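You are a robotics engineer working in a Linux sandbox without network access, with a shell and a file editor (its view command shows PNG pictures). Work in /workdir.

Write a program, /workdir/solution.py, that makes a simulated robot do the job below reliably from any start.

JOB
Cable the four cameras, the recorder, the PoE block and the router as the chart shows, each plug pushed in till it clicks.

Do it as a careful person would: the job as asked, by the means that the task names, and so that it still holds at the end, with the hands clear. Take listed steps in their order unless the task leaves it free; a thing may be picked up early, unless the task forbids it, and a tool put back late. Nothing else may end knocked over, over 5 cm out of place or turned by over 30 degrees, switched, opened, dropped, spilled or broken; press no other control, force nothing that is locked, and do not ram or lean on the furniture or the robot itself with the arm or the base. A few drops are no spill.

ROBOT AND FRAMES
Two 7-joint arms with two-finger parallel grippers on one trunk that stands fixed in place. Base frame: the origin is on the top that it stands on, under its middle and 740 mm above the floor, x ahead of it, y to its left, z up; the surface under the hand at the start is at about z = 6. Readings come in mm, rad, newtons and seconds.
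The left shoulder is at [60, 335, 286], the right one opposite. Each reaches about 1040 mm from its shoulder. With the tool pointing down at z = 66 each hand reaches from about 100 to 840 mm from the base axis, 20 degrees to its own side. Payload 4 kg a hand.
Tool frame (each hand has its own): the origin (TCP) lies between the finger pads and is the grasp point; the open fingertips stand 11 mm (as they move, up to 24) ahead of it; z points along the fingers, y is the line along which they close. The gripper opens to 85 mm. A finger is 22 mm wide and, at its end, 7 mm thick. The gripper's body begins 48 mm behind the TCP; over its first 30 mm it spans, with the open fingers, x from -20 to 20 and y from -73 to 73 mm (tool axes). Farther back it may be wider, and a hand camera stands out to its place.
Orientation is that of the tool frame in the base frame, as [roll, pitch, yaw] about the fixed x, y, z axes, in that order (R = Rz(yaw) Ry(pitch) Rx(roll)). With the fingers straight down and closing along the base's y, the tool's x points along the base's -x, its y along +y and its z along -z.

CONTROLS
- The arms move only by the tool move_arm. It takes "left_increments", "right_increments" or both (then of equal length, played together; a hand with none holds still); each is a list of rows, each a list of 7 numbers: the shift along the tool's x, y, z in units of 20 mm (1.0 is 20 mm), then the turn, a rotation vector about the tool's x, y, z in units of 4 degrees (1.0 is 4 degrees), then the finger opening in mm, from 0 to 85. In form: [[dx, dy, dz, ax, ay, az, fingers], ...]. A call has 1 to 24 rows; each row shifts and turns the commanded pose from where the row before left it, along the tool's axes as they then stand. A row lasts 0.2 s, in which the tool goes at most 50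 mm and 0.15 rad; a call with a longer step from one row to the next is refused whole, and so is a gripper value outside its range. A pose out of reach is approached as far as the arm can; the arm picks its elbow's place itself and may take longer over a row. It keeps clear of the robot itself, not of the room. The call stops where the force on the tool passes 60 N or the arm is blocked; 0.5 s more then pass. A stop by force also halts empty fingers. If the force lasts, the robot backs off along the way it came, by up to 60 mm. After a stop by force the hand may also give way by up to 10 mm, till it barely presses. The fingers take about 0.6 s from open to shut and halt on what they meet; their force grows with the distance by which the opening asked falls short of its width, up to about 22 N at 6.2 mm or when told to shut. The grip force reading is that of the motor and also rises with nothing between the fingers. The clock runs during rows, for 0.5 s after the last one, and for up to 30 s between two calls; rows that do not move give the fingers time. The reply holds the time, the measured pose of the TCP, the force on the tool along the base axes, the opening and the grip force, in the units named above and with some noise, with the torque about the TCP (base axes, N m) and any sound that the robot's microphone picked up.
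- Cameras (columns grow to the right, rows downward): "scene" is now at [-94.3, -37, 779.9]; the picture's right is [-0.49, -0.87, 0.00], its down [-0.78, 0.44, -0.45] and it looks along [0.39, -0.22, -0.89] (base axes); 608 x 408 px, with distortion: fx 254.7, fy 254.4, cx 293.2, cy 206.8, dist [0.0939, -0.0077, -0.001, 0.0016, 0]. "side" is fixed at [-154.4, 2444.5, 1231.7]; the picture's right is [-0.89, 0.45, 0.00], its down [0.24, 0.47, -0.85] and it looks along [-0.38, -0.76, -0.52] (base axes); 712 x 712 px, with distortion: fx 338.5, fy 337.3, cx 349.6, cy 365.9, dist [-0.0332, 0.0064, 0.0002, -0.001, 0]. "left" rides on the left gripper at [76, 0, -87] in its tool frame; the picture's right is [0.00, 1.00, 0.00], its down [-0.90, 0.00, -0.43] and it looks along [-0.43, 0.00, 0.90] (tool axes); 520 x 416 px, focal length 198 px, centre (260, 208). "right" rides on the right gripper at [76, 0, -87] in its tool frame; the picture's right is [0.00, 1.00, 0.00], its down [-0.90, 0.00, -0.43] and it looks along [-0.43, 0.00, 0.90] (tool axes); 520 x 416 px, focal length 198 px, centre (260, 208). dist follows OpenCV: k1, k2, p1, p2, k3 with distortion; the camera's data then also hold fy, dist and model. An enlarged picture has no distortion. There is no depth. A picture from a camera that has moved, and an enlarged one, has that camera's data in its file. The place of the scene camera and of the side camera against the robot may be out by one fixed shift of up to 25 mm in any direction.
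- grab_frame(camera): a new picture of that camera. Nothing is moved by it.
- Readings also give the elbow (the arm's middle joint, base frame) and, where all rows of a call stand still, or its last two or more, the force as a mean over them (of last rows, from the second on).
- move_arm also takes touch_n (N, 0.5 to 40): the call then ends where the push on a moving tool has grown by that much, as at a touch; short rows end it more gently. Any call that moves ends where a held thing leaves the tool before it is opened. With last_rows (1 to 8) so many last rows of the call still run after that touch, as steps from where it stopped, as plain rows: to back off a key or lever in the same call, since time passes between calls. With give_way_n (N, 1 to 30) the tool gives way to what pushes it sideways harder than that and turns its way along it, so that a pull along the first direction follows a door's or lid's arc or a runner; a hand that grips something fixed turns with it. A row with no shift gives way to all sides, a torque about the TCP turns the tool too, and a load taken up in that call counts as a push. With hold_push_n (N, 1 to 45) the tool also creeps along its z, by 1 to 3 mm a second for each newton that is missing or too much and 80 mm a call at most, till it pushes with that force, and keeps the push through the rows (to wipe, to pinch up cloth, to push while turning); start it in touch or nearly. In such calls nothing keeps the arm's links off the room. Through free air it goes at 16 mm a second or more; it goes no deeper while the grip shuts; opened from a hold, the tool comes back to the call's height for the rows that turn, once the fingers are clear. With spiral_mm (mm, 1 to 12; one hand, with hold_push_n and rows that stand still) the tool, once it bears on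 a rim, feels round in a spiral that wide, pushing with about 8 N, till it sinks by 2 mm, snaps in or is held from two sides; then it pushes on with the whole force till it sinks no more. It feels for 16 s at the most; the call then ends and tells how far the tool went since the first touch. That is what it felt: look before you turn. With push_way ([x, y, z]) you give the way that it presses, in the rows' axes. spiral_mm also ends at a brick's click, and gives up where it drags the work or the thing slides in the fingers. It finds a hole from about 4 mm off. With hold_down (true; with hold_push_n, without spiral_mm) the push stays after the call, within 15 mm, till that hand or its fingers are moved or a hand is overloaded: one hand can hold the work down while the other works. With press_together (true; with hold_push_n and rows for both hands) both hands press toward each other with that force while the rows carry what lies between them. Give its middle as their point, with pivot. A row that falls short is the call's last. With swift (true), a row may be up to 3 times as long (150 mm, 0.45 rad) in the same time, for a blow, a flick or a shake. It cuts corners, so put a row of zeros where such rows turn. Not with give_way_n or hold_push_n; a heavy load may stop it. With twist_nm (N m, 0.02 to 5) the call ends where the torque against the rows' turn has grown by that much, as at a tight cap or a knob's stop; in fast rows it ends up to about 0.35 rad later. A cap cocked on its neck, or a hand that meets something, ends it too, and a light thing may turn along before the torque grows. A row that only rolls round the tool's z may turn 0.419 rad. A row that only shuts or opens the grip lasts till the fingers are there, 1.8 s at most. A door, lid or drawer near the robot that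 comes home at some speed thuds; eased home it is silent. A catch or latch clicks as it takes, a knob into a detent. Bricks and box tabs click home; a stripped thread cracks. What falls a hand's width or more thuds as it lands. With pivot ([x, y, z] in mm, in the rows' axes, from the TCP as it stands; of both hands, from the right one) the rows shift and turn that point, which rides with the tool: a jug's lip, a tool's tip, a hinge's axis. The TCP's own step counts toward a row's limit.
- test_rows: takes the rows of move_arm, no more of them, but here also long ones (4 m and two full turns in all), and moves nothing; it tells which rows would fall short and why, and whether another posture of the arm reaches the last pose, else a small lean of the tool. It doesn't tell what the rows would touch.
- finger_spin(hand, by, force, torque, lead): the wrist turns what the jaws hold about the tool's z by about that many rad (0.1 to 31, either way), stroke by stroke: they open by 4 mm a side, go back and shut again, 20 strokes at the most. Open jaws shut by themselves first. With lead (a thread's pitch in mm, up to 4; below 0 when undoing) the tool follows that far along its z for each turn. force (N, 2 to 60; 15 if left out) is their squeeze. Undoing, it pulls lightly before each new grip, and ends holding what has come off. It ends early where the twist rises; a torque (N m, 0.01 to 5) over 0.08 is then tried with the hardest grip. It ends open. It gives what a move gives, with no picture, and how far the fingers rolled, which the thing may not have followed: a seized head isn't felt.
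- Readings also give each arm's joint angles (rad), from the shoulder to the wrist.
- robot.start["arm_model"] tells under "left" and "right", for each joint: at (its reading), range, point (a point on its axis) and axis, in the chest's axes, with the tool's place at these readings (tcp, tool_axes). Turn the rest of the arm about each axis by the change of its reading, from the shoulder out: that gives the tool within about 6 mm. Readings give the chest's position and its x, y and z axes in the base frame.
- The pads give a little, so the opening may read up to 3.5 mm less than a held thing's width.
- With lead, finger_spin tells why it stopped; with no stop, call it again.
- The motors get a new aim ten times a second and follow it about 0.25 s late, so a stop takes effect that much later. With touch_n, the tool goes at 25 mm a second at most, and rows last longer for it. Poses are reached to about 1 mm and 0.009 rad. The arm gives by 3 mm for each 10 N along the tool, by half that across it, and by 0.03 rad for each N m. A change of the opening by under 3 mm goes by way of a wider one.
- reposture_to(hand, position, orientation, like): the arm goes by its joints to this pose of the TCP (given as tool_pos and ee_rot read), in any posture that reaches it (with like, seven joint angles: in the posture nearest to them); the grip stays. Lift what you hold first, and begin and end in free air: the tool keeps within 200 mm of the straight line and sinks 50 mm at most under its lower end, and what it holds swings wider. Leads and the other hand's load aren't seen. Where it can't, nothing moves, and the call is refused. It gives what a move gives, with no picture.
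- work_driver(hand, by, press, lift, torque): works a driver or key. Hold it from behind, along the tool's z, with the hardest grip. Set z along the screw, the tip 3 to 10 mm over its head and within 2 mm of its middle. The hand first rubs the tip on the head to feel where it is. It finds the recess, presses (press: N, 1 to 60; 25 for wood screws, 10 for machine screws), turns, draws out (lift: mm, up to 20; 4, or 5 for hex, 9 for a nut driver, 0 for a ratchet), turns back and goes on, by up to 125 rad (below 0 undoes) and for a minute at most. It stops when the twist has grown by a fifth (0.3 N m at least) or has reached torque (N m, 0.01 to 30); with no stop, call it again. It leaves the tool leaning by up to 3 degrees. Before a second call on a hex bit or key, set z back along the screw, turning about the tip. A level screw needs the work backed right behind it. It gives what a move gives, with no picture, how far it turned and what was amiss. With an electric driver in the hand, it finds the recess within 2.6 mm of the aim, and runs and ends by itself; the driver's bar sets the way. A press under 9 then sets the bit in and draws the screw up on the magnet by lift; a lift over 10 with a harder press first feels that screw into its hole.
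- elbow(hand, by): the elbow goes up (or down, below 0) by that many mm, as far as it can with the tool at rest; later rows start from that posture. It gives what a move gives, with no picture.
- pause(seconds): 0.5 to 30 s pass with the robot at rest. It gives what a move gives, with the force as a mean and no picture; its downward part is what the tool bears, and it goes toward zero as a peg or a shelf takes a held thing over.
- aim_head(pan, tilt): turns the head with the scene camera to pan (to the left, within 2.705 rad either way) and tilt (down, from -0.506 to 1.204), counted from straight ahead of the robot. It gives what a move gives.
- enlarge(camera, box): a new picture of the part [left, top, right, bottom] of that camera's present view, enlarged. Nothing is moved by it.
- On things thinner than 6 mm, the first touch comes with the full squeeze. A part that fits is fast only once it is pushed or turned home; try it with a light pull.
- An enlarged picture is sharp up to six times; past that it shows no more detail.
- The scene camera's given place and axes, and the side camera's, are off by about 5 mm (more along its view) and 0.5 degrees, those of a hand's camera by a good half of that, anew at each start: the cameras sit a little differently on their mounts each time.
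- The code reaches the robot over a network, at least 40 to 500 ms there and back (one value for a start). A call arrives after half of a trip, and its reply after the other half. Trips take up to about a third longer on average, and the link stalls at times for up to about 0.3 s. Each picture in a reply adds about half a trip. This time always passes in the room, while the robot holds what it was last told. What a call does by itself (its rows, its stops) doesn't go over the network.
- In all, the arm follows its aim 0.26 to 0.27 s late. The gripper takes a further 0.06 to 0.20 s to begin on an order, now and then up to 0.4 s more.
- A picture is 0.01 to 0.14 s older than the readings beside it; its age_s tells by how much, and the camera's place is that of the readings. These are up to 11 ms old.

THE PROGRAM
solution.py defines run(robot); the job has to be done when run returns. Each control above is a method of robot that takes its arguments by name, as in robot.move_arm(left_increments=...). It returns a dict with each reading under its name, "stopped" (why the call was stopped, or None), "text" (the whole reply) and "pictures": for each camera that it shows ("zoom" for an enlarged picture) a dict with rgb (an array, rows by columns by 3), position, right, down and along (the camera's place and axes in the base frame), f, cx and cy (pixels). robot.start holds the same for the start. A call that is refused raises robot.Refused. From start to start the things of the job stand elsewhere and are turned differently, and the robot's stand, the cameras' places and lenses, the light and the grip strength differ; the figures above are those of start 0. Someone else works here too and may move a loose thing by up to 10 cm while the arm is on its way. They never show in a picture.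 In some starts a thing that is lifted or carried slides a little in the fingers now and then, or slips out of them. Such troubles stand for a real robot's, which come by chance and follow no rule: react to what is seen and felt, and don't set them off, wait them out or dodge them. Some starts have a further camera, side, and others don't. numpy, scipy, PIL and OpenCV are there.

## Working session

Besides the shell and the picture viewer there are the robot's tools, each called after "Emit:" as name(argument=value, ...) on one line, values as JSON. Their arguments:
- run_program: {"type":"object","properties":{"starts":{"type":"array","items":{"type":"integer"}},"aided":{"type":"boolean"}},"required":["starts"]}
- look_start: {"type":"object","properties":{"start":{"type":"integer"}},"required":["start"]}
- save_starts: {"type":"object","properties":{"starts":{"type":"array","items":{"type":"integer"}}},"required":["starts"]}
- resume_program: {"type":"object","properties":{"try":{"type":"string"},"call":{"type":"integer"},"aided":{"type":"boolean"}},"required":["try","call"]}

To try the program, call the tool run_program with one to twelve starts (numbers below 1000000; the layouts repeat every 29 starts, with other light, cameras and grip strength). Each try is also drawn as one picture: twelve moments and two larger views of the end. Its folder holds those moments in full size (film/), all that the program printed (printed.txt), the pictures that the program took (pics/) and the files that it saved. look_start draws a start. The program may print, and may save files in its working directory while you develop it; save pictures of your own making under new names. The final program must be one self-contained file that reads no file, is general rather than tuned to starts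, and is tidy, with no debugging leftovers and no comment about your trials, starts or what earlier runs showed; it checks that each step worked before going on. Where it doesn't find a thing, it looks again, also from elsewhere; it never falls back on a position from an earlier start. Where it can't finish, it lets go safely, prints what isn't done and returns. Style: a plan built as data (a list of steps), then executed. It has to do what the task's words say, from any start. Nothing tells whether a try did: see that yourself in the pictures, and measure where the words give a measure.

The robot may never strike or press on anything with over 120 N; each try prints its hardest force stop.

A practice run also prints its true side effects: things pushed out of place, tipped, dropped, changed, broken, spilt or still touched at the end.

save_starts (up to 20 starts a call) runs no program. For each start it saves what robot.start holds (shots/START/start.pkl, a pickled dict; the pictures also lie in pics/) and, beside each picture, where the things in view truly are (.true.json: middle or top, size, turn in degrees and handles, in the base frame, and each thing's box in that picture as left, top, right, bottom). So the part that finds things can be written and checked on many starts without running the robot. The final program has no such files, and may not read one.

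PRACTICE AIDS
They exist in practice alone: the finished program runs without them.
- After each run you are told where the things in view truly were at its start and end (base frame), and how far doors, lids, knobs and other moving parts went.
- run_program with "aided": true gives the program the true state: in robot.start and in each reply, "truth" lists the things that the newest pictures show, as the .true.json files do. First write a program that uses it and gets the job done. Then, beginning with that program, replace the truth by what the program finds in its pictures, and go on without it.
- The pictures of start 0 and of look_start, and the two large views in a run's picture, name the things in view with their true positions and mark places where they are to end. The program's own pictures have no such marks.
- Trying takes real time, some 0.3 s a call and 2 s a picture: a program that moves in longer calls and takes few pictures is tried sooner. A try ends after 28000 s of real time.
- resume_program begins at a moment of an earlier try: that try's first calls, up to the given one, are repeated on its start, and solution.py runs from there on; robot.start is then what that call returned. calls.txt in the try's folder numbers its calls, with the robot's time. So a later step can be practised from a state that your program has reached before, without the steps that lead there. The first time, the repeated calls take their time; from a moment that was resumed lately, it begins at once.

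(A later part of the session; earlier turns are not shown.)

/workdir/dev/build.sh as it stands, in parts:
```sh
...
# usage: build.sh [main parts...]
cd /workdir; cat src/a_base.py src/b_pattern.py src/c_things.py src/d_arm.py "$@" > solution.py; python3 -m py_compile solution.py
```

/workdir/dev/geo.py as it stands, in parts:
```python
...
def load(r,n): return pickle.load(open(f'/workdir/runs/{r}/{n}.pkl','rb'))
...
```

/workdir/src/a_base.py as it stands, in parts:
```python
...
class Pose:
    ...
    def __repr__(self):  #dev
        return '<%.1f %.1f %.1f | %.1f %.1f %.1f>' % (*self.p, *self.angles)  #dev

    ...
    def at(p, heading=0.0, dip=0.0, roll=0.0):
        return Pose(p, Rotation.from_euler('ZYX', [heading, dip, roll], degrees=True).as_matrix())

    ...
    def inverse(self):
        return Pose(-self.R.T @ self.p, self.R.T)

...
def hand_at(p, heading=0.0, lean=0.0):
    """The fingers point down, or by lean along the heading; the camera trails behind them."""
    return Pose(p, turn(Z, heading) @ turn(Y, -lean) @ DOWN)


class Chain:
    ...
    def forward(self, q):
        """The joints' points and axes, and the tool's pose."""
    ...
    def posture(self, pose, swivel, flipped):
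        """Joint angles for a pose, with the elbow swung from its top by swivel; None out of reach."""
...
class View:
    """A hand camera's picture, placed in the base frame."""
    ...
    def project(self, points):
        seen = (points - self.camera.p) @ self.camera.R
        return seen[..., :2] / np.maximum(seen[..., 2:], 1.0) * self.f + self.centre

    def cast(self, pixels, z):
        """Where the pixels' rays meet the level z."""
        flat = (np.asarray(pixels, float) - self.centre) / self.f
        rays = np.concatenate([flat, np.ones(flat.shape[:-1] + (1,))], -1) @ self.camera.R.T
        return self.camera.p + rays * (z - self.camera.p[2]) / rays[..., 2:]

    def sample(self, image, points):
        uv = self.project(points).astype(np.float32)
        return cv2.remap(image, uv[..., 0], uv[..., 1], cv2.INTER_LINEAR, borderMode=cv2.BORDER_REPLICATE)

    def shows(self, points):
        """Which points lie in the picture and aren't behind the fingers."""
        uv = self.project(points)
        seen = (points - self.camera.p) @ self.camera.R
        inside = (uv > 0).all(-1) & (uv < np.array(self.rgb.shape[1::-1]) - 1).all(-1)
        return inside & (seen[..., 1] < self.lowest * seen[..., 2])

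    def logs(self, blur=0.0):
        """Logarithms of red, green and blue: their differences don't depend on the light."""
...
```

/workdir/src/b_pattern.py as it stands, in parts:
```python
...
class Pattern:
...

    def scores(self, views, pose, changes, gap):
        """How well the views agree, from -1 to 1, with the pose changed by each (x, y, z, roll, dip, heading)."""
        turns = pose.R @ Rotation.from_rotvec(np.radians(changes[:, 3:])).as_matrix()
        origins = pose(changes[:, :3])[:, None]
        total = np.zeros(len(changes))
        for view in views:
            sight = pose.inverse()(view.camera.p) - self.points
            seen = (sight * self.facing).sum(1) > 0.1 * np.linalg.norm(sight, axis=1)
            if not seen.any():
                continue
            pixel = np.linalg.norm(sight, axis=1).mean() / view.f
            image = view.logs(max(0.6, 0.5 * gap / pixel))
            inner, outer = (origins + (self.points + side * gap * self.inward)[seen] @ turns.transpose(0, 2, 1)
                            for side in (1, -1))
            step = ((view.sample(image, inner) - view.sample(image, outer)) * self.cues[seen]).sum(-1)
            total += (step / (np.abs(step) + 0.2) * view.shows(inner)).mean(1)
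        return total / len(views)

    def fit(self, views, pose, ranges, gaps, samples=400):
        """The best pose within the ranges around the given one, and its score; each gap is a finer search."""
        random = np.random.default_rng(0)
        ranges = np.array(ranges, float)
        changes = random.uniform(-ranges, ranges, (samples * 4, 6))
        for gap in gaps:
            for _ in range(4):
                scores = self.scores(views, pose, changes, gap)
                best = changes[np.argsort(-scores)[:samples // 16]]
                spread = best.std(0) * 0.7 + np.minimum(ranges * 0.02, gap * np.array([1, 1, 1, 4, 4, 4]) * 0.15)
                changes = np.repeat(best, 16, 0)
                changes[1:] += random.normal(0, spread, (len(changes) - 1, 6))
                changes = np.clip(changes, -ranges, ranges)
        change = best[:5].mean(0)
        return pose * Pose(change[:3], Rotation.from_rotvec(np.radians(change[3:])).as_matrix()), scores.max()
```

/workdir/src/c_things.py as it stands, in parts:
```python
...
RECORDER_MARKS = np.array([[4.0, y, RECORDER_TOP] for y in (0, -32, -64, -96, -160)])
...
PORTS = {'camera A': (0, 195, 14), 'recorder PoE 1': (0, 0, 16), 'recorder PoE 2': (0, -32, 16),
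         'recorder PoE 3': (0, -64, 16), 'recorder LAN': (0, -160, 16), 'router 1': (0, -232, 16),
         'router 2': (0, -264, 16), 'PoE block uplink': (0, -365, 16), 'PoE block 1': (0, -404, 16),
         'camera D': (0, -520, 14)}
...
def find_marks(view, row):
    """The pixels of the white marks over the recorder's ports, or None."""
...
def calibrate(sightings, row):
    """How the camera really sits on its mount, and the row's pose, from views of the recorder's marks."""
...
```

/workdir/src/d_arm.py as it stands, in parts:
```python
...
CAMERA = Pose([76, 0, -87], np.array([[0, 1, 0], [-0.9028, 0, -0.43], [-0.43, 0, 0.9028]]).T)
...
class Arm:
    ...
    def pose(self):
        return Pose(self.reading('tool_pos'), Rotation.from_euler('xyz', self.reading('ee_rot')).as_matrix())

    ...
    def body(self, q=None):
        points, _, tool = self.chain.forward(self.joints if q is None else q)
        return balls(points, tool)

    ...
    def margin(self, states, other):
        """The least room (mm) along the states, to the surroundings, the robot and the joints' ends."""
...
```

```bash
cd /workdir && cut -c1-220 runs/008_start0/log.txt | grep -v "margin 40.0\|margin 39" ; echo; cut -c1-220 runs/008_start6/log.txt | grep -v "margin 40.0\|margin 39"; ls runs/008_start0
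```

```text
   0.0 row <414.1 53.4 0.0 | 0.2 -0.0 0.0> 0.43
   7.0 marks <414.0 48.3 0.0 | 0.2 -0.0 0.0> 0.81
  10.0 marks <411.3 50.0 0.0 | 0.3 -0.0 0.0> 0.83
  13.1 marks <412.7 49.0 0.0 | 0.4 -0.0 0.0> 0.81
  16.2 marks <417.0 51.7 0.0 | 0.5 -0.0 0.0> 0.77
  16.2 calibration [1.56, 1.23, -1.68, 0.08, 0.34, 0.1, 413.5, 51.94, 0.38] 0.18
  41.3    travel left <300.0 450.0 400.0 | -150.0 -0.0 180.0> margin -10.68
  41.3    reposture left <343.4 152.3 288.2 | -180.0 0.1 -179.7> [-0.52, 0.39, -1.44, 1.8, -2.74, -1.3, -1.02]
  61.4 marks <415.6 56.7 0.0 | 0.2 -0.0 0.0> 0.85
  64.5 marks <417.2 54.6 0.0 | 0.1 -0.0 0.0> 0.86
  67.6 marks <415.2 56.7 0.0 | 0.6 -0.0 0.0> 0.86
  70.7 marks <412.6 56.7 0.0 | 0.1 -0.0 0.0> 0.86
  70.7 calibration [-3.81, -0.74, -1.17, 0.11, 0.14, -0.0, 413.79, 53.38, 0.16] 0.06
  80.2    travel right <369.9 -350.6 61.0 | 180.0 -0.0 180.0> margin 17.04
  82.8    travel right <399.9 -350.6 126.0 | -170.0 10.0 180.0> margin 17.27
  85.3    travel right <370.3 -466.6 59.0 | 180.0 -0.0 180.0> margin -30.21
  85.3    reposture right <399.5 -349.9 124.4 | -169.9 9.9 -179.8> [-0.67, 0.37, -0.71, 2.26, 0.47, 0.47, 2.92]
  90.3    stopped right stopped in row 7 (right hand): the arm was blocked (upper arm on something outside); the commanded pose is now the measured one <374.4 -455.4 131.5 | -178.5 1.4 -179.6> [-0.9, -0.1, -0.6]
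  90.3 TROUBLE the right hand did not get where it was sent

   0.0 row <362.8 -49.2 0.0 | -0.0 -0.0 0.0> 0.44
   0.0    travel right <340.0 -320.0 340.0 | 180.0 -0.0 180.0> margin -33.25
   0.0    reposture right <490.0 -488.2 336.0 | 180.0 -0.0 180.0> [0.39, 0.59, 1.35, 1.36, -0.58, 1.63, -2.26]
   6.1    travel left <385.1 -129.2 300.0 | 180.0 -0.0 180.0> margin 34.68
   8.9 marks <364.4 -47.0 0.0 | 0.2 -0.0 0.0> 0.83
   8.9    travel left <382.6 -145.0 168.1 | 135.0 5.0 180.0> margin 37.79
  11.5 marks <365.3 -47.1 0.0 | -0.0 -0.0 0.0> 0.83
  14.1 marks <367.9 -51.2 0.0 | -0.4 -0.0 0.0> 0.77
  16.7 marks <365.6 -49.6 0.0 | 0.0 -0.0 0.0> 0.79
  16.7 calibration [1.39, -1.17, -1.55, -0.55, -1.23, 3.09, 369.98, -47.74, -3.27] 2.45
  37.9    travel left <300.0 450.0 400.0 | -150.0 -0.0 180.0> margin 31.75
  41.2    travel right <387.7 -127.8 300.0 | 180.0 -0.0 180.0> margin -35.76
  41.2    reposture right <337.5 -319.3 341.7 | 179.9 -0.2 179.7> [-1.47, 0.34, -1.87, 1.79, 0.32, 1.46, 2.69]
  61.1 marks <362.1 -47.6 0.0 | -1.3 -0.0 0.0> 0.65
  63.8 marks <362.5 -45.4 0.0 | -1.5 -0.0 0.0> 0.62
  66.4 marks <362.3 -47.9 0.0 | -1.3 -0.0 0.0> 0.67
  69.0 marks <370.3 -55.7 0.0 | -1.4 -0.0 0.0> 0.64
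  69.0 calibration [15.24, -1.28, 2.63, -1.87, -2.6, 0.12, 371.41, -45.91, -1.38] 2.75
  69.0    travel right <322.5 -205.9 61.0 | 180.0 -0.0 180.0> margin 37.33
  72.4    travel right <320.0 -309.8 61.0 | 180.0 -0.0 180.0> margin 19.49
  74.8    travel right <317.6 -410.8 61.0 | 180.0 -0.0 180.0> margin 22.67
  77.2    travel right <316.6 -449.8 61.0 | 180.0 -0.0 180.0> margin 27.83
  79.5    travel right <346.6 -449.8 126.0 | -170.0 10.0 180.0> margin 28.82
  81.5    travel right <313.8 -565.8 59.0 | 180.0 -0.0 180.0> margin -31.14
  81.5 TROUBLE the right arm has no room for its way
calls.txt
film
film.png
left_cal0.pkl
left_cal1.pkl
left_cal2.pkl
left_cal3.pkl
log.txt
over_left0.pkl
over_left1.pkl
pics
port_PoEblock1_0.pkl
port_PoEblock1_1.pkl
port_PoEblockuplink_0.pkl
port_cameraA_0.pkl
port_cameraA_1.pkl
port_recorderLAN_0.pkl
port_recorderPoE1_0.pkl
port_recorderPoE1_1.pkl
port_recorderPoE2_0.pkl
port_router2_0.pkl
printed.txt
right_cal0.pkl
right_cal1.pkl
right_cal2.pkl
right_cal3.pkl
sock0.pkl
sock1.pkl
sock2.pkl
solution.py
```

```bash
cd /workdir && cat > dev/pm.py <<'E'
import sys,pickle,os
from PIL import Image, ImageDraw
# usage: pm.py out cols scale pkl...
out,cols,sc=sys.argv[1],int(sys.argv[2]),float(sys.argv[3])
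ims=[]
for f in sys.argv[4:]:
    d=pickle.load(open(f,'rb'))
    i=Image.fromarray(d['pic']['rgb']).rotate(180); i=i.resize((int(i.width*sc),int(i.height*sc)),Image.LANCZOS)
    ImageDraw.Draw(i).text((3,3),f.split('/')[-2].split('_')[-1]+' '+os.path.basename(f)[:-4],fill=(255,255,0)); ims.append(i)
w=max(i.width for i in ims);h=max(i.height for i in ims)
W=Image.new('RGB',(w*cols,h*((len(ims)+cols-1)//cols)))
for j,i in enumerate(ims): W.paste(i,((j%cols)*w,(j//cols)*h))
W.save(out); print(W.size)
E
python3 dev/pm.py v/a.png 4 0.75 runs/008_start0/left_cal?.pkl runs/008_start6/left_cal?.pkl runs/008_start6/right_cal?.pkl
```

```text
(1560, 936)
```

View /workdir/v/a.png

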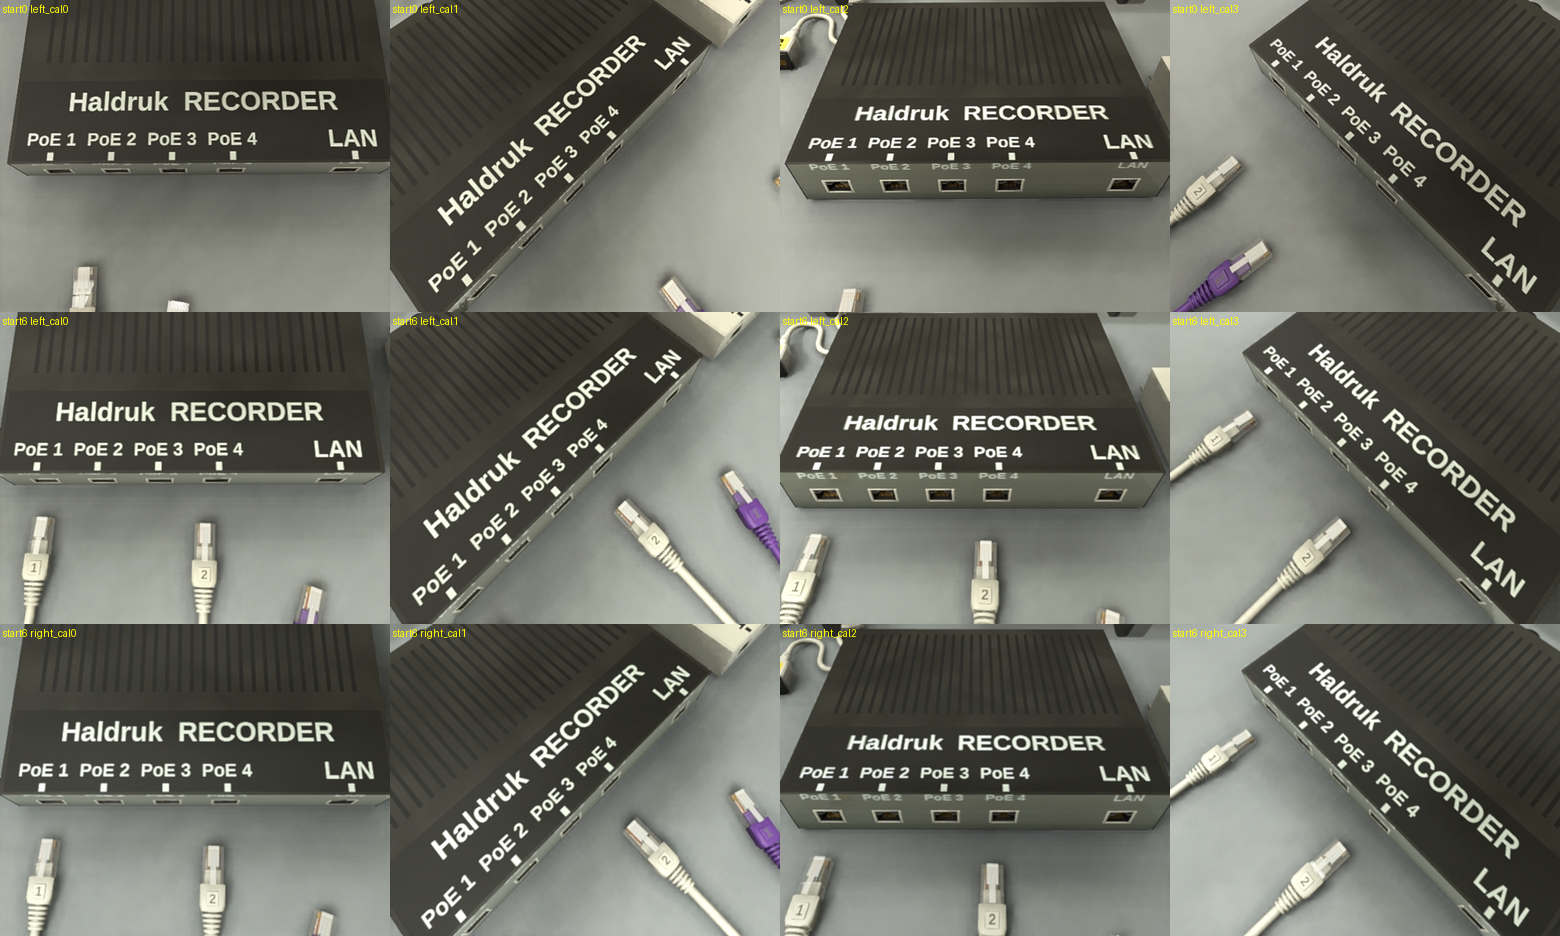

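View /workdir/runs/008_start0/film.png

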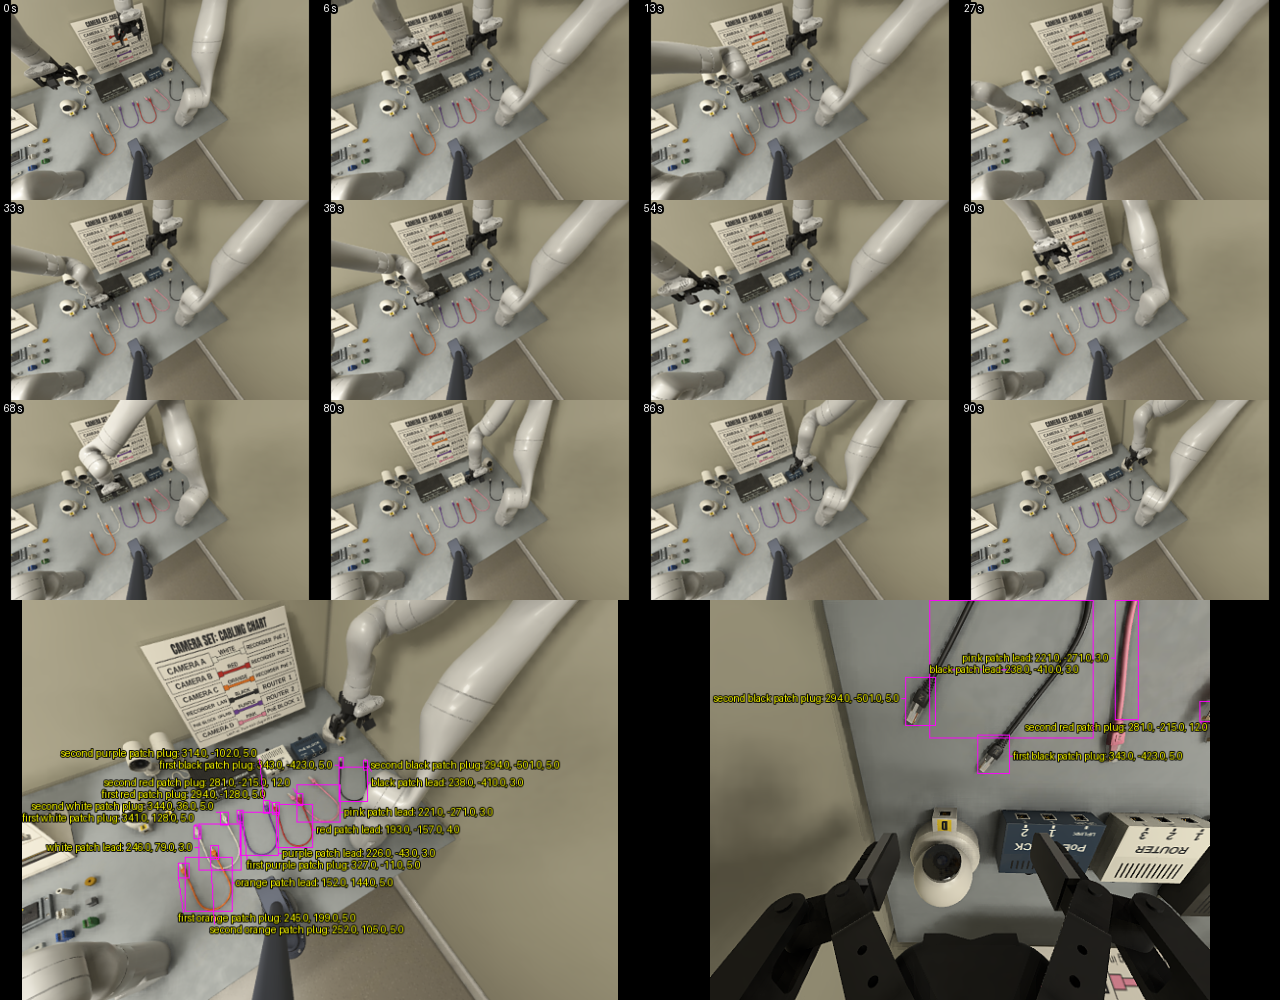

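```bash
cd /workdir && cat > dev/off.py <<'E'
import sys,pickle,glob,json,os
sys.path.insert(0,'/workdir')
import numpy as np
np.set_printoptions(precision=2,suppress=True,linewidth=170)
src=''.join(open(f'/workdir/src/{p}.py').read() for p in os.environ.get('PARTS','a_base b_pattern c_things d_arm').split())
exec(compile(src,'parts','exec'))
def note(*a): 
    if VERB[0]: print(*a)
VERB=[False]
def load(f,corr=None,**k):
    d=pickle.load(open(f,'rb'))
    v=View(d['pic'],corr if corr is not None else Pose(*d['corr']),**k); v.d=d; v.row=Pose(*d['row']); v.tool=Pose(*d['tool']); v.name=f
    return v
E
cat > dev/t1.py <<'E'
exec(open('/workdir/dev/off.py').read())
for r in ('008_start0','008_start6'):
  st=pickle.load(open(f'/workdir/shots/{r.split("start")[1]}/start.pkl','rb'))
  print(st['chest position'],st['chest axes'])
  for h in ('left','right'):
    vs=[load(f'/workdir/runs/{r}/{h}_cal{i}.pkl',Pose()) for i in range(4)]
    row=vs[0].row
    for v in vs:
        px=find_marks(v,row)
        print(h,(v.tool.inverse()*v.given), v.picture.get('age_s'), v.f)
        if px is not None: print(row.inverse()(v.cast(px,42))[:,:2].T)
E
python3 dev/t1.py
```

```text
[0.1, 0.0, 285.8] [[1.0, 0.0004, 0.0], [-0.0004, 1.0, 0.0], [0.0, 0.0, 1.0]]
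left <76.4 -1.2 -86.5 | 89.9 -0.0 -25.4> 0.033 720.8
[[   2.9     3.02    3.07    3.25    3.43]
 [  -5.5   -37.2   -68.95 -100.75 -164.48]]
left <75.7 -0.9 -86.2 | 89.9 -0.1 -25.5> 0.044 528.6
[[   1.06    1.12    1.18    1.23    1.42]
 [  -4.09  -35.72  -67.38  -99.11 -162.7 ]]
left <76.3 -1.1 -86.3 | 90.0 0.1 -25.4> 0.026 495.5
[[   2.47    2.49    2.74    2.79    3.09]
 [  -5.31  -36.78  -68.34  -99.98 -163.54]]
left <77.3 -0.8 -86.3 | 90.0 0.0 -25.5> 0.04 528.6
[[   5.19    5.21    5.34    5.35    5.51]
 [  -4.87  -36.43  -68.03  -99.7  -163.16]]
right <76.3 0.0 -87.0 | 89.9 0.0 -25.5> 0.041 720.8
[[   5.94    5.87    5.69    5.53    5.19]
 [   4.29  -27.6   -59.57  -91.45 -155.33]]
right <76.5 0.2 -86.9 | 90.0 -0.0 -25.4> 0.019 531.3
[[   7.71    7.57    7.42    7.23    7.  ]
 [   2.5   -29.41  -61.32  -93.26 -157.16]]
right <75.8 0.2 -86.9 | 90.0 -0.0 -25.4> 0.017 495.5
[[   6.11    5.92    5.73    5.55    5.36]
 [   4.63  -27.31  -59.29  -91.28 -155.31]]
right <76.2 0.0 -87.0 | 90.0 0.1 -25.4> 0.021 528.6
[[   3.09    2.96    2.76    2.67    2.33]
 [   4.59  -27.32  -59.23  -91.15 -155.  ]]
[0.0, 0.2, 285.6] [[1.0, 0.0, 0.0], [0.0, 1.0, 0.0], [0.0, 0.0, 1.0]]
left <75.9 -1.1 -86.8 | 90.1 0.0 -25.4> 0.041 715.8
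[[   5.42    5.48    5.5     5.49    5.46]
 [   1.85  -29.99  -61.81  -93.65 -157.32]]
left <75.3 -0.5 -86.6 | 90.0 0.0 -25.5> 0.04 528.6
[[   6.07    6.12    6.13    6.13    6.21]
 [   1.61  -30.08  -61.81  -93.57 -157.22]]
left <75.9 -0.7 -86.4 | 90.2 -0.1 -25.4> 0.043 495.5
[[  11.64   11.54   11.57   11.51   10.96]
 [  -0.17  -31.91  -63.65  -95.38 -160.68]]
left <76.4 -1.0 -86.6 | 90.2 0.0 -25.4> 0.042 528.6
[[   4.71    4.66    4.69    4.65    6.22]
 [   1.03  -30.78  -62.54  -94.3  -158.34]]
right <76.5 0.1 -87.0 | 90.2 0.1 -25.5> 0.014 720.8
[[  -5.     -3.3    -1.59    0.12    2.59]
 [  -0.2   -32.28  -64.36  -96.4  -160.54]]
right <76.1 0.2 -87.5 | 90.1 -0.1 -25.4> 0.013 534.0
[[  -4.98   -3.27   -1.55    0.17    2.23]
 [   2.22  -29.89  -61.98  -94.06 -158.23]]
right <76.0 0.0 -87.3 | 90.1 0.0 -25.4> 0.025 496.7
[[  -5.06   -3.3    -1.72   -0.03    3.35]
 [  -0.66  -32.61  -64.57  -96.5  -160.31]]
right <76.0 0.2 -87.0 | 90.1 -0.0 -25.4> 0.028 532.0
[[   4.59    6.24    8.05   10.14   12.63]
 [  -6.59  -39.56  -70.32 -102.79 -166.77]]
```

```bash
cd /workdir && cat > dev/t1.py <<'E'
exec(open('/workdir/dev/off.py').read())
VERB[0]=True
r='008_start6'; ims=[]
row=Pose.at((362.8,-49.2,0))
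for h in ('left','right'):
    vs=[load(f'/workdir/runs/{r}/{h}_cal{i}.pkl',Pose()) for i in range(4)]
    S=[]
    for v in vs:
        px=find_marks(v,row); S.append((v,px))
        im=cv2.resize(v.rgb,None,fx=1,fy=1)
        for p in px: cv2.circle(im,tuple(np.round(p).astype(int)),2,(255,0,0),-1)
        ims.append(im[::-1,::-1])
        print(row.inverse()(v.cast(px,42))[:,:2].T)
    calibrate(S,row)
cv2.imwrite('/workdir/v/a.png',np.vstack([np.hstack(ims[:3]),np.hstack(ims[3:6])])[...,::-1])
E
python3 dev/t1.py
```

```text
marks <364.9 -47.0 0.0 | 0.0 -0.0 0.0> 0.8317944891197205
[[   5.39    5.45    5.46    5.45    5.42]
 [   1.87  -29.96  -61.78  -93.63 -157.29]]
marks <366.7 -49.1 0.0 | -0.1 -0.0 0.0> 0.8284494912373119
[[   6.05    6.09    6.1     6.09    6.16]
 [   1.64  -30.06  -61.79  -93.55 -157.19]]
marks <363.3 -47.0 0.0 | 0.2 -0.0 0.0> 0.7969824147519641
[[   4.47    4.5     4.54    4.58    4.58]
 [   1.34  -30.31  -61.97  -93.64 -157.  ]]
marks <363.9 -47.6 0.0 | 0.1 -0.0 0.0> 0.809271641487226
[[   4.68    4.63    4.66    4.62    4.53]
 [   1.06  -30.75  -62.52  -94.28 -157.67]]
calibration [ -1.08   1.75  -1.16   0.23  -0.02   0.08 364.64 -47.98  -0.09] 0.22222842532850037
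marks <361.0 -47.9 0.0 | -0.2 -0.0 0.0> 0.8311485121303128
[[   2.18    2.04    1.92    1.8     1.58]
 [   1.55  -30.58  -62.7   -94.8  -159.02]]
marks <361.7 -45.3 0.0 | -0.5 -0.0 0.0> 0.8112059707308538
[[   2.33    2.21    2.09    1.98    1.76]
 [   3.96  -28.2   -60.33  -92.46 -156.68]]
marks <363.5 -52.1 0.0 | -0.1 -0.0 0.0> 0.8303865097932436
[[   4.7     4.61    4.78    6.18    7.05]
 [   0.22  -31.72  -63.84  -96.23 -161.88]]
marks <365.6 -51.6 0.0 | -0.8 -0.0 0.0> 0.8194217785688955
[[   4.66    3.95    3.81    3.68    3.49]
 [  -0.26  -32.32  -64.41  -96.51 -160.72]]
calibration [  2.18   0.84   2.04  -0.37  -0.31   0.39 364.93 -46.75  -0.72] 1.5437021585812645
```

View /workdir/v/a.png

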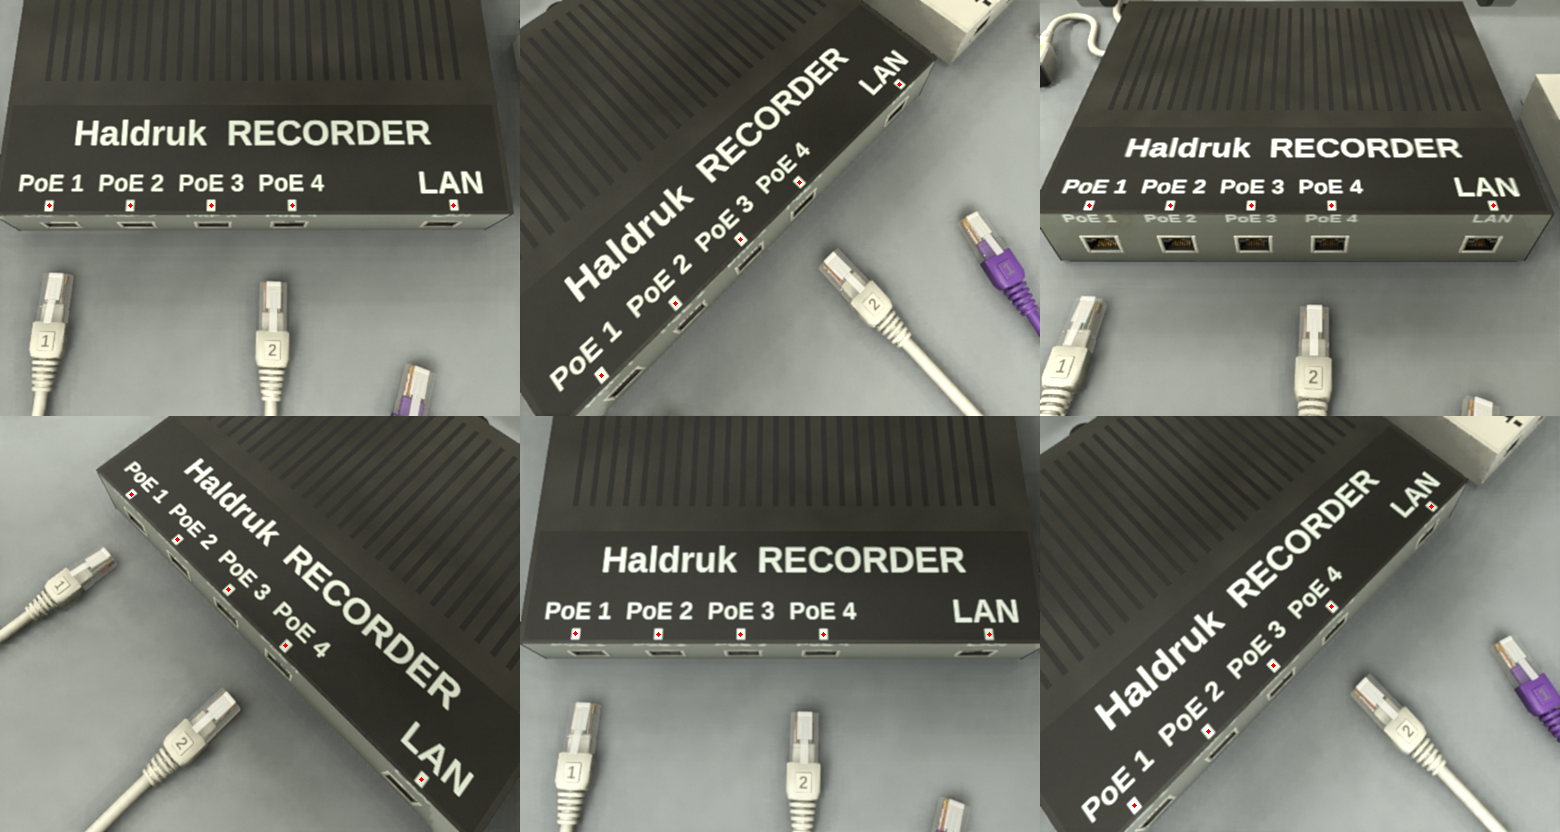

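```bash
cd /workdir && python3 - <<'E'
s=open('src/b_pattern.py').read()
i=s.index("    def scores(")
s=s[:i]+'''    def scores(self, views, pose, changes, gap):
        """How well the views agree, from -1 to 1, with the pose changed by each (x, y, z, roll, dip, heading)."""
        middle = self.points.mean(0)
        turns = pose.R @ Rotation.from_rotvec(np.radians(changes[:, 3:])).as_matrix()
        middles = pose(middle + changes[:, :3])[:, None]
        total = np.zeros(len(changes))
        for view in views:
            sight = pose.inverse()(view.camera.p) - self.points
            seen = (sight * self.facing).sum(1) > 0.1 * np.linalg.norm(sight, axis=1)
            if not seen.any():
                continue
            pixel = np.linalg.norm(sight, axis=1).mean() / view.f
            image = view.logs(max(0.6, 0.5 * gap / pixel))
            inner, outer = (middles + (self.points - middle + side * gap * self.inward)[seen] @ turns.transpose(0, 2, 1)
                            for side in (1, -1))
            step = ((view.sample(image, inner) - view.sample(image, outer)) * self.cues[seen]).sum(-1)
            total += (step / (np.abs(step) + 0.2) * view.shows(inner)).mean(1)
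        return total / len(views)

    def changed(self, pose, change):
        middle = self.points.mean(0)
        swing = Rotation.from_rotvec(np.radians(change[3:])).as_matrix()
        return pose * Pose(middle + change[:3] - swing @ middle, swing)

    def fit(self, views, pose, ranges, gaps, samples=320):
        """The best pose within the ranges around the given one, and its score; each gap is a finer search."""
        random = np.random.default_rng(0)
        ranges = np.array(ranges, float)
        size = self.points.var(0)
        per_mm = np.append(np.ones(3), np.degrees(1 / np.sqrt(size.sum() - size + 1)))
        changes = random.uniform(-ranges, ranges, (samples * 5, 6))
        for gap in gaps:
            for spread in (0.8, 0.5, 0.3, 0.15):
                best = changes[np.argsort(-self.scores(views, pose, changes, gap))[:samples // 16]]
                noise = random.normal(0, np.minimum(ranges / 2, gap * per_mm) * spread, (samples, 6))
                noise[::16] = 0
                changes = np.clip(np.repeat(best, 16, 0) + noise, -ranges, ranges)
        scores = self.scores(views, pose, changes, gaps[-1])
        best = changes[np.argsort(-scores)[:12]]
        alike = (np.abs(best - best[0]) < gaps[-1] * per_mm).all(1)
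        return self.changed(pose, best[alike].mean(0)), scores.max()
'''
open('src/b_pattern.py','w').write(s)
E
python3 dev/t1.py | grep -v '^ *\['; cat > dev/t2.py <<'E'
exec(open('/workdir/dev/off.py').read())
class C: pass
def fake(k,row):
    c=C(); c.reply=dict(pickle.load(open(f'/workdir/shots/{k}/start.pkl','rb'))); c.row=row
    c.left,c.right=Arm(c,'left'),Arm(c,'right'); c.left.other,c.right.other=c.right,c.left
    return c
if __name__=='__main__':
  for k,row in((0,Pose.at((414,53,0))),(6,Pose.at((364,-48,0)))):
    c=fake(k,row); a=c.right
    print(a.chain.low,a.chain.high)
    p=hand_at(row(PORTS['camera D'])+[-45,0,45])
    for sw in(-60,-45,-30,-15,0,15,30):
        for fl in(True,False):
            q=a.chain.posture(p,sw,fl); pts,_,t=a.chain.forward(q)
            print(sw,fl,q,row.inverse()(pts[3]),round(a.margin([(q,pts,t,0)],c.left.body()),1))
E
python3 dev/t2.py
```

```text
marks <364.3 -47.0 0.0 | 0.0 -0.0 0.0> 0.8345060491233852
marks <364.9 -47.0 0.0 | 0.1 -0.0 0.0> 0.8331632059440185
marks <363.4 -47.1 0.0 | 0.0 -0.0 0.0> 0.8078289333499166
marks <363.6 -47.6 0.0 | -0.1 -0.0 0.0> 0.8159005276682145
calibration [ -1.08   1.75  -1.16   0.23  -0.02   0.08 364.64 -47.98  -0.09] 0.22206367877194
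marks <361.0 -47.9 0.0 | -0.2 -0.0 0.0> 0.8328010587749263
marks <361.2 -45.5 0.0 | -0.2 -0.0 0.0> 0.8365868419122784
marks <360.9 -48.1 0.0 | -0.2 -0.0 0.0> 0.845846376623217
marks <362.9 -49.6 0.0 | -0.2 -0.0 0.0> 0.8321500748601326
calibration [  1.44   1.56   2.03  -0.19  -0.05   0.01 364.05 -46.75  -0.24] 0.07791564602857902
[-3.05 -2.2  -3.05  0.03 -3.05 -2.04 -3.05] [3.05 2.2  3.05 2.53 3.05 2.04 3.05]
-60 True [ 0.45  1.    1.42  2.22  1.97 -1.13  1.64] [ -26.57 -238.54  507.7 ] 40.0
-60 False [ 0.45  1.    1.42  2.23 -1.17  1.13 -1.5 ] [ -26.57 -238.67  507.79] 40.0
-45 True [ 0.37  0.82  1.2   2.22  2.08 -0.9   1.52] [ -60.56 -278.11  568.93] 40.0
-45 False [ 0.37  0.82  1.2   2.22 -1.06  0.9  -1.62] [ -60.59 -278.28  569.03] 40.0
-30 True [ 0.22  0.66  0.91  2.22  2.27 -0.68  1.32] [ -97.35 -332.73  615.7 ] 40.0
-30 False [ 0.22  0.66  0.91  2.22 -0.87  0.68 -1.82] [ -97.44 -332.97  615.8 ] 40.0
-15 True [-0.04  0.54  0.51  2.21  2.6  -0.51  0.97] [-134.42 -398.76  644.57] 40.0
-15 False [-0.04  0.54  0.51  2.21 -0.54  0.51 -2.17] [-134.56 -399.1   644.63] 40.0
0 True [-0.42  0.51  0.    2.2  -3.14 -0.44  0.42] [-168.97 -471.28  653.39] -22.5
0 False [-0.42  0.51  0.    2.2   0.    0.44 -2.72] [-169.12 -471.69  653.37] 40.0
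15 True [-0.78  0.57 -0.49  2.18 -2.6  -0.51 -0.13] [-198.52 -544.96  641.83] 29.0
15 False [-0.78  0.57 -0.49  2.18  0.55  0.51  3.02] [-198.61 -545.31  641.71] 2.8
30 True [-1.02  0.7  -0.86  2.18 -2.25 -0.68 -0.48] [-221.32 -615.17  610.9 ] -41.2
30 False [-1.02  0.7  -0.86  2.17  0.9   0.68  2.67] [-221.34 -615.41  610.73] -41.4
[-3.05 -2.2  -3.05  0.03 -3.05 -2.04 -3.05] [3.05 2.2  3.05 2.53 3.05 2.04 3.05]
-60 True [ 0.11  1.01  1.41  2.18  1.98 -1.14  1.94] [  54.51 -254.79  504.64] 40.0
-60 False [ 0.11  1.01  1.41  2.18 -1.16  1.14 -1.2 ] [  54.46 -254.72  504.73] 40.0
-45 True [ 0.03  0.83  1.18  2.18  2.1  -0.91  1.81] [  10.36 -281.53  565.58] 40.0
-45 False [ 0.03  0.83  1.19  2.18 -1.04  0.91 -1.33] [  10.26 -281.5   565.7 ] 40.0
-30 True [-0.12  0.67  0.89  2.17  2.29 -0.7   1.61] [ -41.32 -321.45  612.11] 40.0
-30 False [-0.12  0.67  0.89  2.17 -0.85  0.7  -1.53] [ -41.49 -321.51  612.24] 40.0
-15 True [-0.38  0.56  0.49  2.16  2.62 -0.53  1.27] [ -96.96 -371.89  640.8 ] 40.0
-15 False [-0.38  0.56  0.49  2.17 -0.52  0.53 -1.87] [ -97.23 -372.07  640.91] 40.0
0 True [-0.75  0.53  0.    2.15  3.14 -0.46  0.75] [-152.4  -429.08  649.54] -22.4
0 False [-0.75  0.53  0.    2.15 -0.    0.46 -2.39] [-152.76 -429.39  649.57] 40.0
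15 True [-1.09  0.58 -0.48  2.14 -2.62 -0.53  0.23] [-203.64 -488.83  638.03] 40.0
15 False [-1.09  0.59 -0.47  2.14  0.52  0.53 -2.91] [-203.98 -489.14  637.94] 23.5
30 True [-1.33  0.71 -0.85  2.13 -2.27 -0.69 -0.11] [-247.55 -547.33  607.28] 26.7
30 False [-1.33  0.71 -0.85  2.13  0.87  0.69  3.03] [-247.82 -547.58  607.12] -0.1
```

```bash
cd /workdir && python3 dev/pm.py v/a.png 4 0.75 runs/008_start0/port_cameraA_?.pkl runs/008_start0/port_recorderPoE1_?.pkl runs/008_start0/port_router2_0.pkl runs/008_start0/port_PoEblockuplink_0.pkl runs/008_start0/port_PoEblock1_?.pkl runs/008_start0/sock?.pkl runs/008_start0/over_left0.pkl
```

```text
(1560, 936)
```

View /workdir/v/a.png

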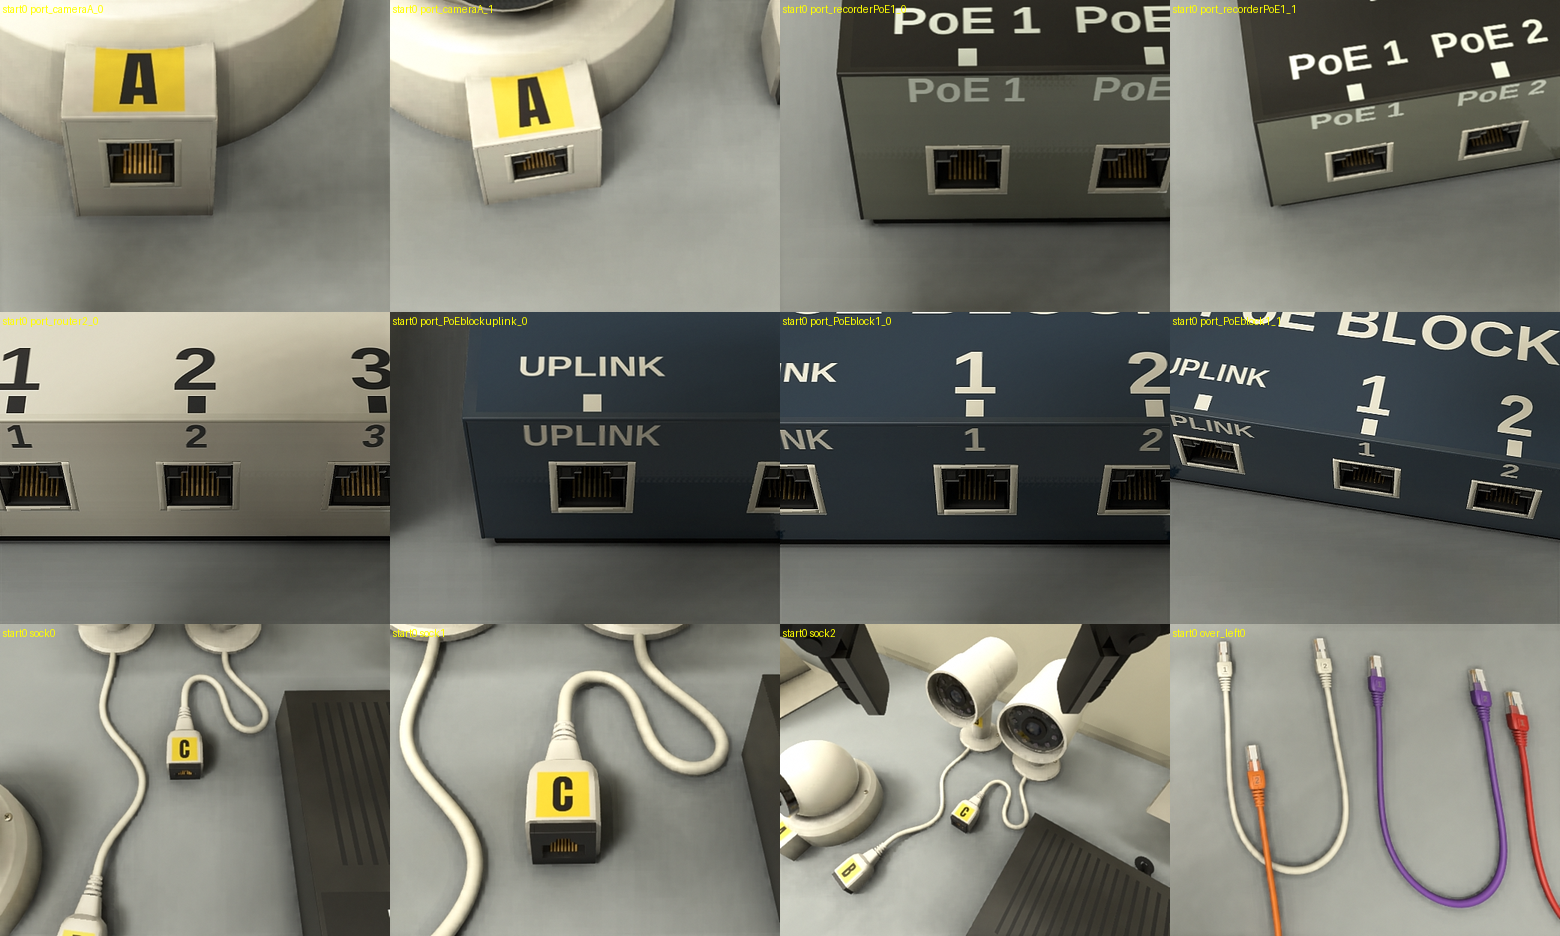

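```bash
cd /workdir && cat > dev/t1.py <<'E'
exec(open('/workdir/dev/off.py').read())
for r,row in (('008_start0',Pose.at((414,53,0))),('008_start6',Pose.at((364,-48,0)))):
  for h in ('left','right'):
    vs=[load(f'/workdir/runs/{r}/{h}_cal{i}.pkl',Pose()) for i in range(4)]
    px=[find_marks(v,row) for v in vs]
    print(r,h,'base offs',np.array([v.given.p-(v.tool*CAMERA).p for v in vs]).T.tolist().__repr__()[:0],np.round([v.given.p-(v.tool*CAMERA).p for v in vs],1).tolist())
    for mode in ('given','tool'):
      for free in ('','z','f','zf'):
        def mis(x):
            c=Pose(x[:3],Rotation.from_rotvec(np.radians(x[3:6])).as_matrix()); P=Pose.at([*x[6:8],x[9]*('z' in free)],x[8]); out=[x[:3]/4,x[3:6]/.4,x[9:]/100]
            for v,p in zip(vs,px):
                v.camera=(v.given if mode=='given' else v.tool*CAMERA)*c; v.f=v.picture['f']*(1+x[10]/100*('f' in free))
                out.append((v.project(P(RECORDER_MARKS))-p).ravel()/.15)
            return np.concatenate(out)
        R=least_squares(mis,[0]*6+[*row.p[:2],0,0,0]); print('  ',mode,free.ljust(2),R.x,round(np.abs(R.fun[8:]).mean()*.15,3))
    for v in vs: v.f=v.picture['f']
E
python3 dev/t1.py
```

```text
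008_start0 left base offs  [[-0.4, -1.2, -0.5], [-0.4, -0.8, -0.8], [0.0, -1.1, -0.8], [-0.4, -1.4, -0.8]]
   given    [  1.5    1.34  -1.68   0.1    0.33   0.2  413.62  51.94   0.29   0.    -0.  ] 0.188
   given z  [  1.52   0.11  -0.89  -0.06   0.34   0.15 413.57  51.94   0.33  -1.09   0.  ] 0.1
   given f  [  1.49   1.51  -2.21   0.14   0.34   0.19 413.63  51.94   0.3   -0.     0.28] 0.181
   given zf [  1.51   0.21  -1.18  -0.04   0.34   0.15 413.57  51.94   0.34  -1.08   0.15] 0.095
   tool    [  1.53   0.86  -1.14   0.14   0.19   0.66 414.63  53.08  -0.26   0.     0.  ] 0.214
   tool z  [  1.56  -0.47  -0.29  -0.03   0.2    0.61 414.57  53.09  -0.21  -1.18   0.  ] 0.131
   tool f  [  1.53   0.94  -1.4    0.16   0.2    0.65 414.63  53.08  -0.26  -0.     0.14] 0.218
   tool zf [  1.56  -0.47  -0.27  -0.03   0.2    0.61 414.57  53.09  -0.22  -1.18  -0.01] 0.131
008_start0 right base offs  [[-0.3, 0.0, 0.0], [-0.2, 0.5, -0.2], [0.3, 0.2, 0.0], [-0.2, -0.1, -0.0]]
   given    [ -3.82  -0.73  -1.17   0.11   0.15  -0.02 413.77  53.37   0.17   0.     0.  ] 0.061
   given z  [ -3.82  -0.59  -1.26   0.13   0.15  -0.01 413.78  53.37   0.17   0.12  -0.  ] 0.059
   given f  [ -3.81  -0.78  -1.02   0.1    0.14  -0.01 413.77  53.37   0.17   0.    -0.08] 0.062
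   given zf [ -3.81  -0.64  -1.13   0.12   0.14  -0.01 413.78  53.37   0.17   0.11  -0.07] 0.059
   tool    [ -3.7   -1.1   -1.29   0.09   0.18  -0.09 413.79  53.38   0.24   0.    -0.  ] 0.365
   tool z  [ -3.64  -3.9    0.55  -0.27   0.19  -0.17 413.71  53.4    0.31  -2.51   0.  ] 0.103
   tool f  [ -3.75  -0.82  -2.19   0.16   0.2   -0.11 413.8   53.39   0.26   0.     0.48] 0.379
   tool zf [ -3.66  -3.79   0.22  -0.24   0.2   -0.17 413.71  53.4    0.32  -2.49   0.17] 0.106
008_start6 left base offs  [[0.1, -1.1, -0.2], [0.2, -0.8, -0.3], [0.3, -0.7, -0.5], [0.4, -1.0, -0.4]]
   given    [ -1.1    2.09  -1.14   0.3   -0.04   0.17 364.75 -47.97  -0.18  -0.    -0.  ] 0.258
   given z  [ -1.05   0.16   0.08   0.05  -0.06   0.22 364.84 -47.94  -0.24  -1.69  -0.  ] 0.077
   given f  [ -1.12   2.38  -2.06   0.37  -0.03   0.17 364.78 -47.96  -0.17   0.     0.49] 0.249
   given zf [ -1.06   0.35  -0.45   0.09  -0.05   0.22 364.86 -47.94  -0.23  -1.66   0.27] 0.067
   tool    [ -1.17   1.33  -0.96   0.25  -0.02   0.21 364.23 -46.95  -0.08  -0.     0.  ] 0.144
   tool z  [ -1.14   0.32  -0.33   0.12  -0.03   0.23 364.27 -46.94  -0.11  -0.89   0.  ] 0.089
   tool f  [ -1.18   1.45  -1.33   0.28  -0.01   0.2  364.24 -46.95  -0.08   0.     0.2 ] 0.15
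   tool zf [ -1.14   0.37  -0.48   0.13  -0.03   0.23 364.28 -46.94  -0.11  -0.88   0.08] 0.089
008_start6 right base offs  [[-0.5, 0.1, -0.0], [0.1, 0.2, 0.5], [-0.1, 0.0, 0.3], [-0.2, 0.2, -0.0]]
   given    [  1.44   1.56   2.02  -0.19  -0.06   0.01 364.06 -46.75  -0.25  -0.     0.  ] 0.078
   given z  [  1.44   1.76   1.89  -0.16  -0.06   0.01 364.06 -46.75  -0.25   0.18   0.  ] 0.074
   given f  [  1.44   1.59   1.93  -0.18  -0.05   0.01 364.06 -46.75  -0.24  -0.     0.05] 0.078
   given zf [  1.43   1.82   1.74  -0.15  -0.05   0.01 364.06 -46.75  -0.24   0.19   0.08] 0.074
   tool    [  0.55   2.11   1.99  -0.03   0.18  -0.14 363.82 -47.     0.1    0.    -0.  ] 0.119
   tool z  [  0.55   2.15   1.96  -0.02   0.18  -0.14 363.82 -47.     0.1    0.04  -0.  ] 0.118
   tool f  [  0.54   2.16   1.82  -0.02   0.18  -0.14 363.82 -47.     0.1   -0.     0.09] 0.117
   tool zf [  0.54   2.23   1.76  -0.01   0.18  -0.14 363.82 -47.     0.1    0.05   0.1 ] 0.116
```

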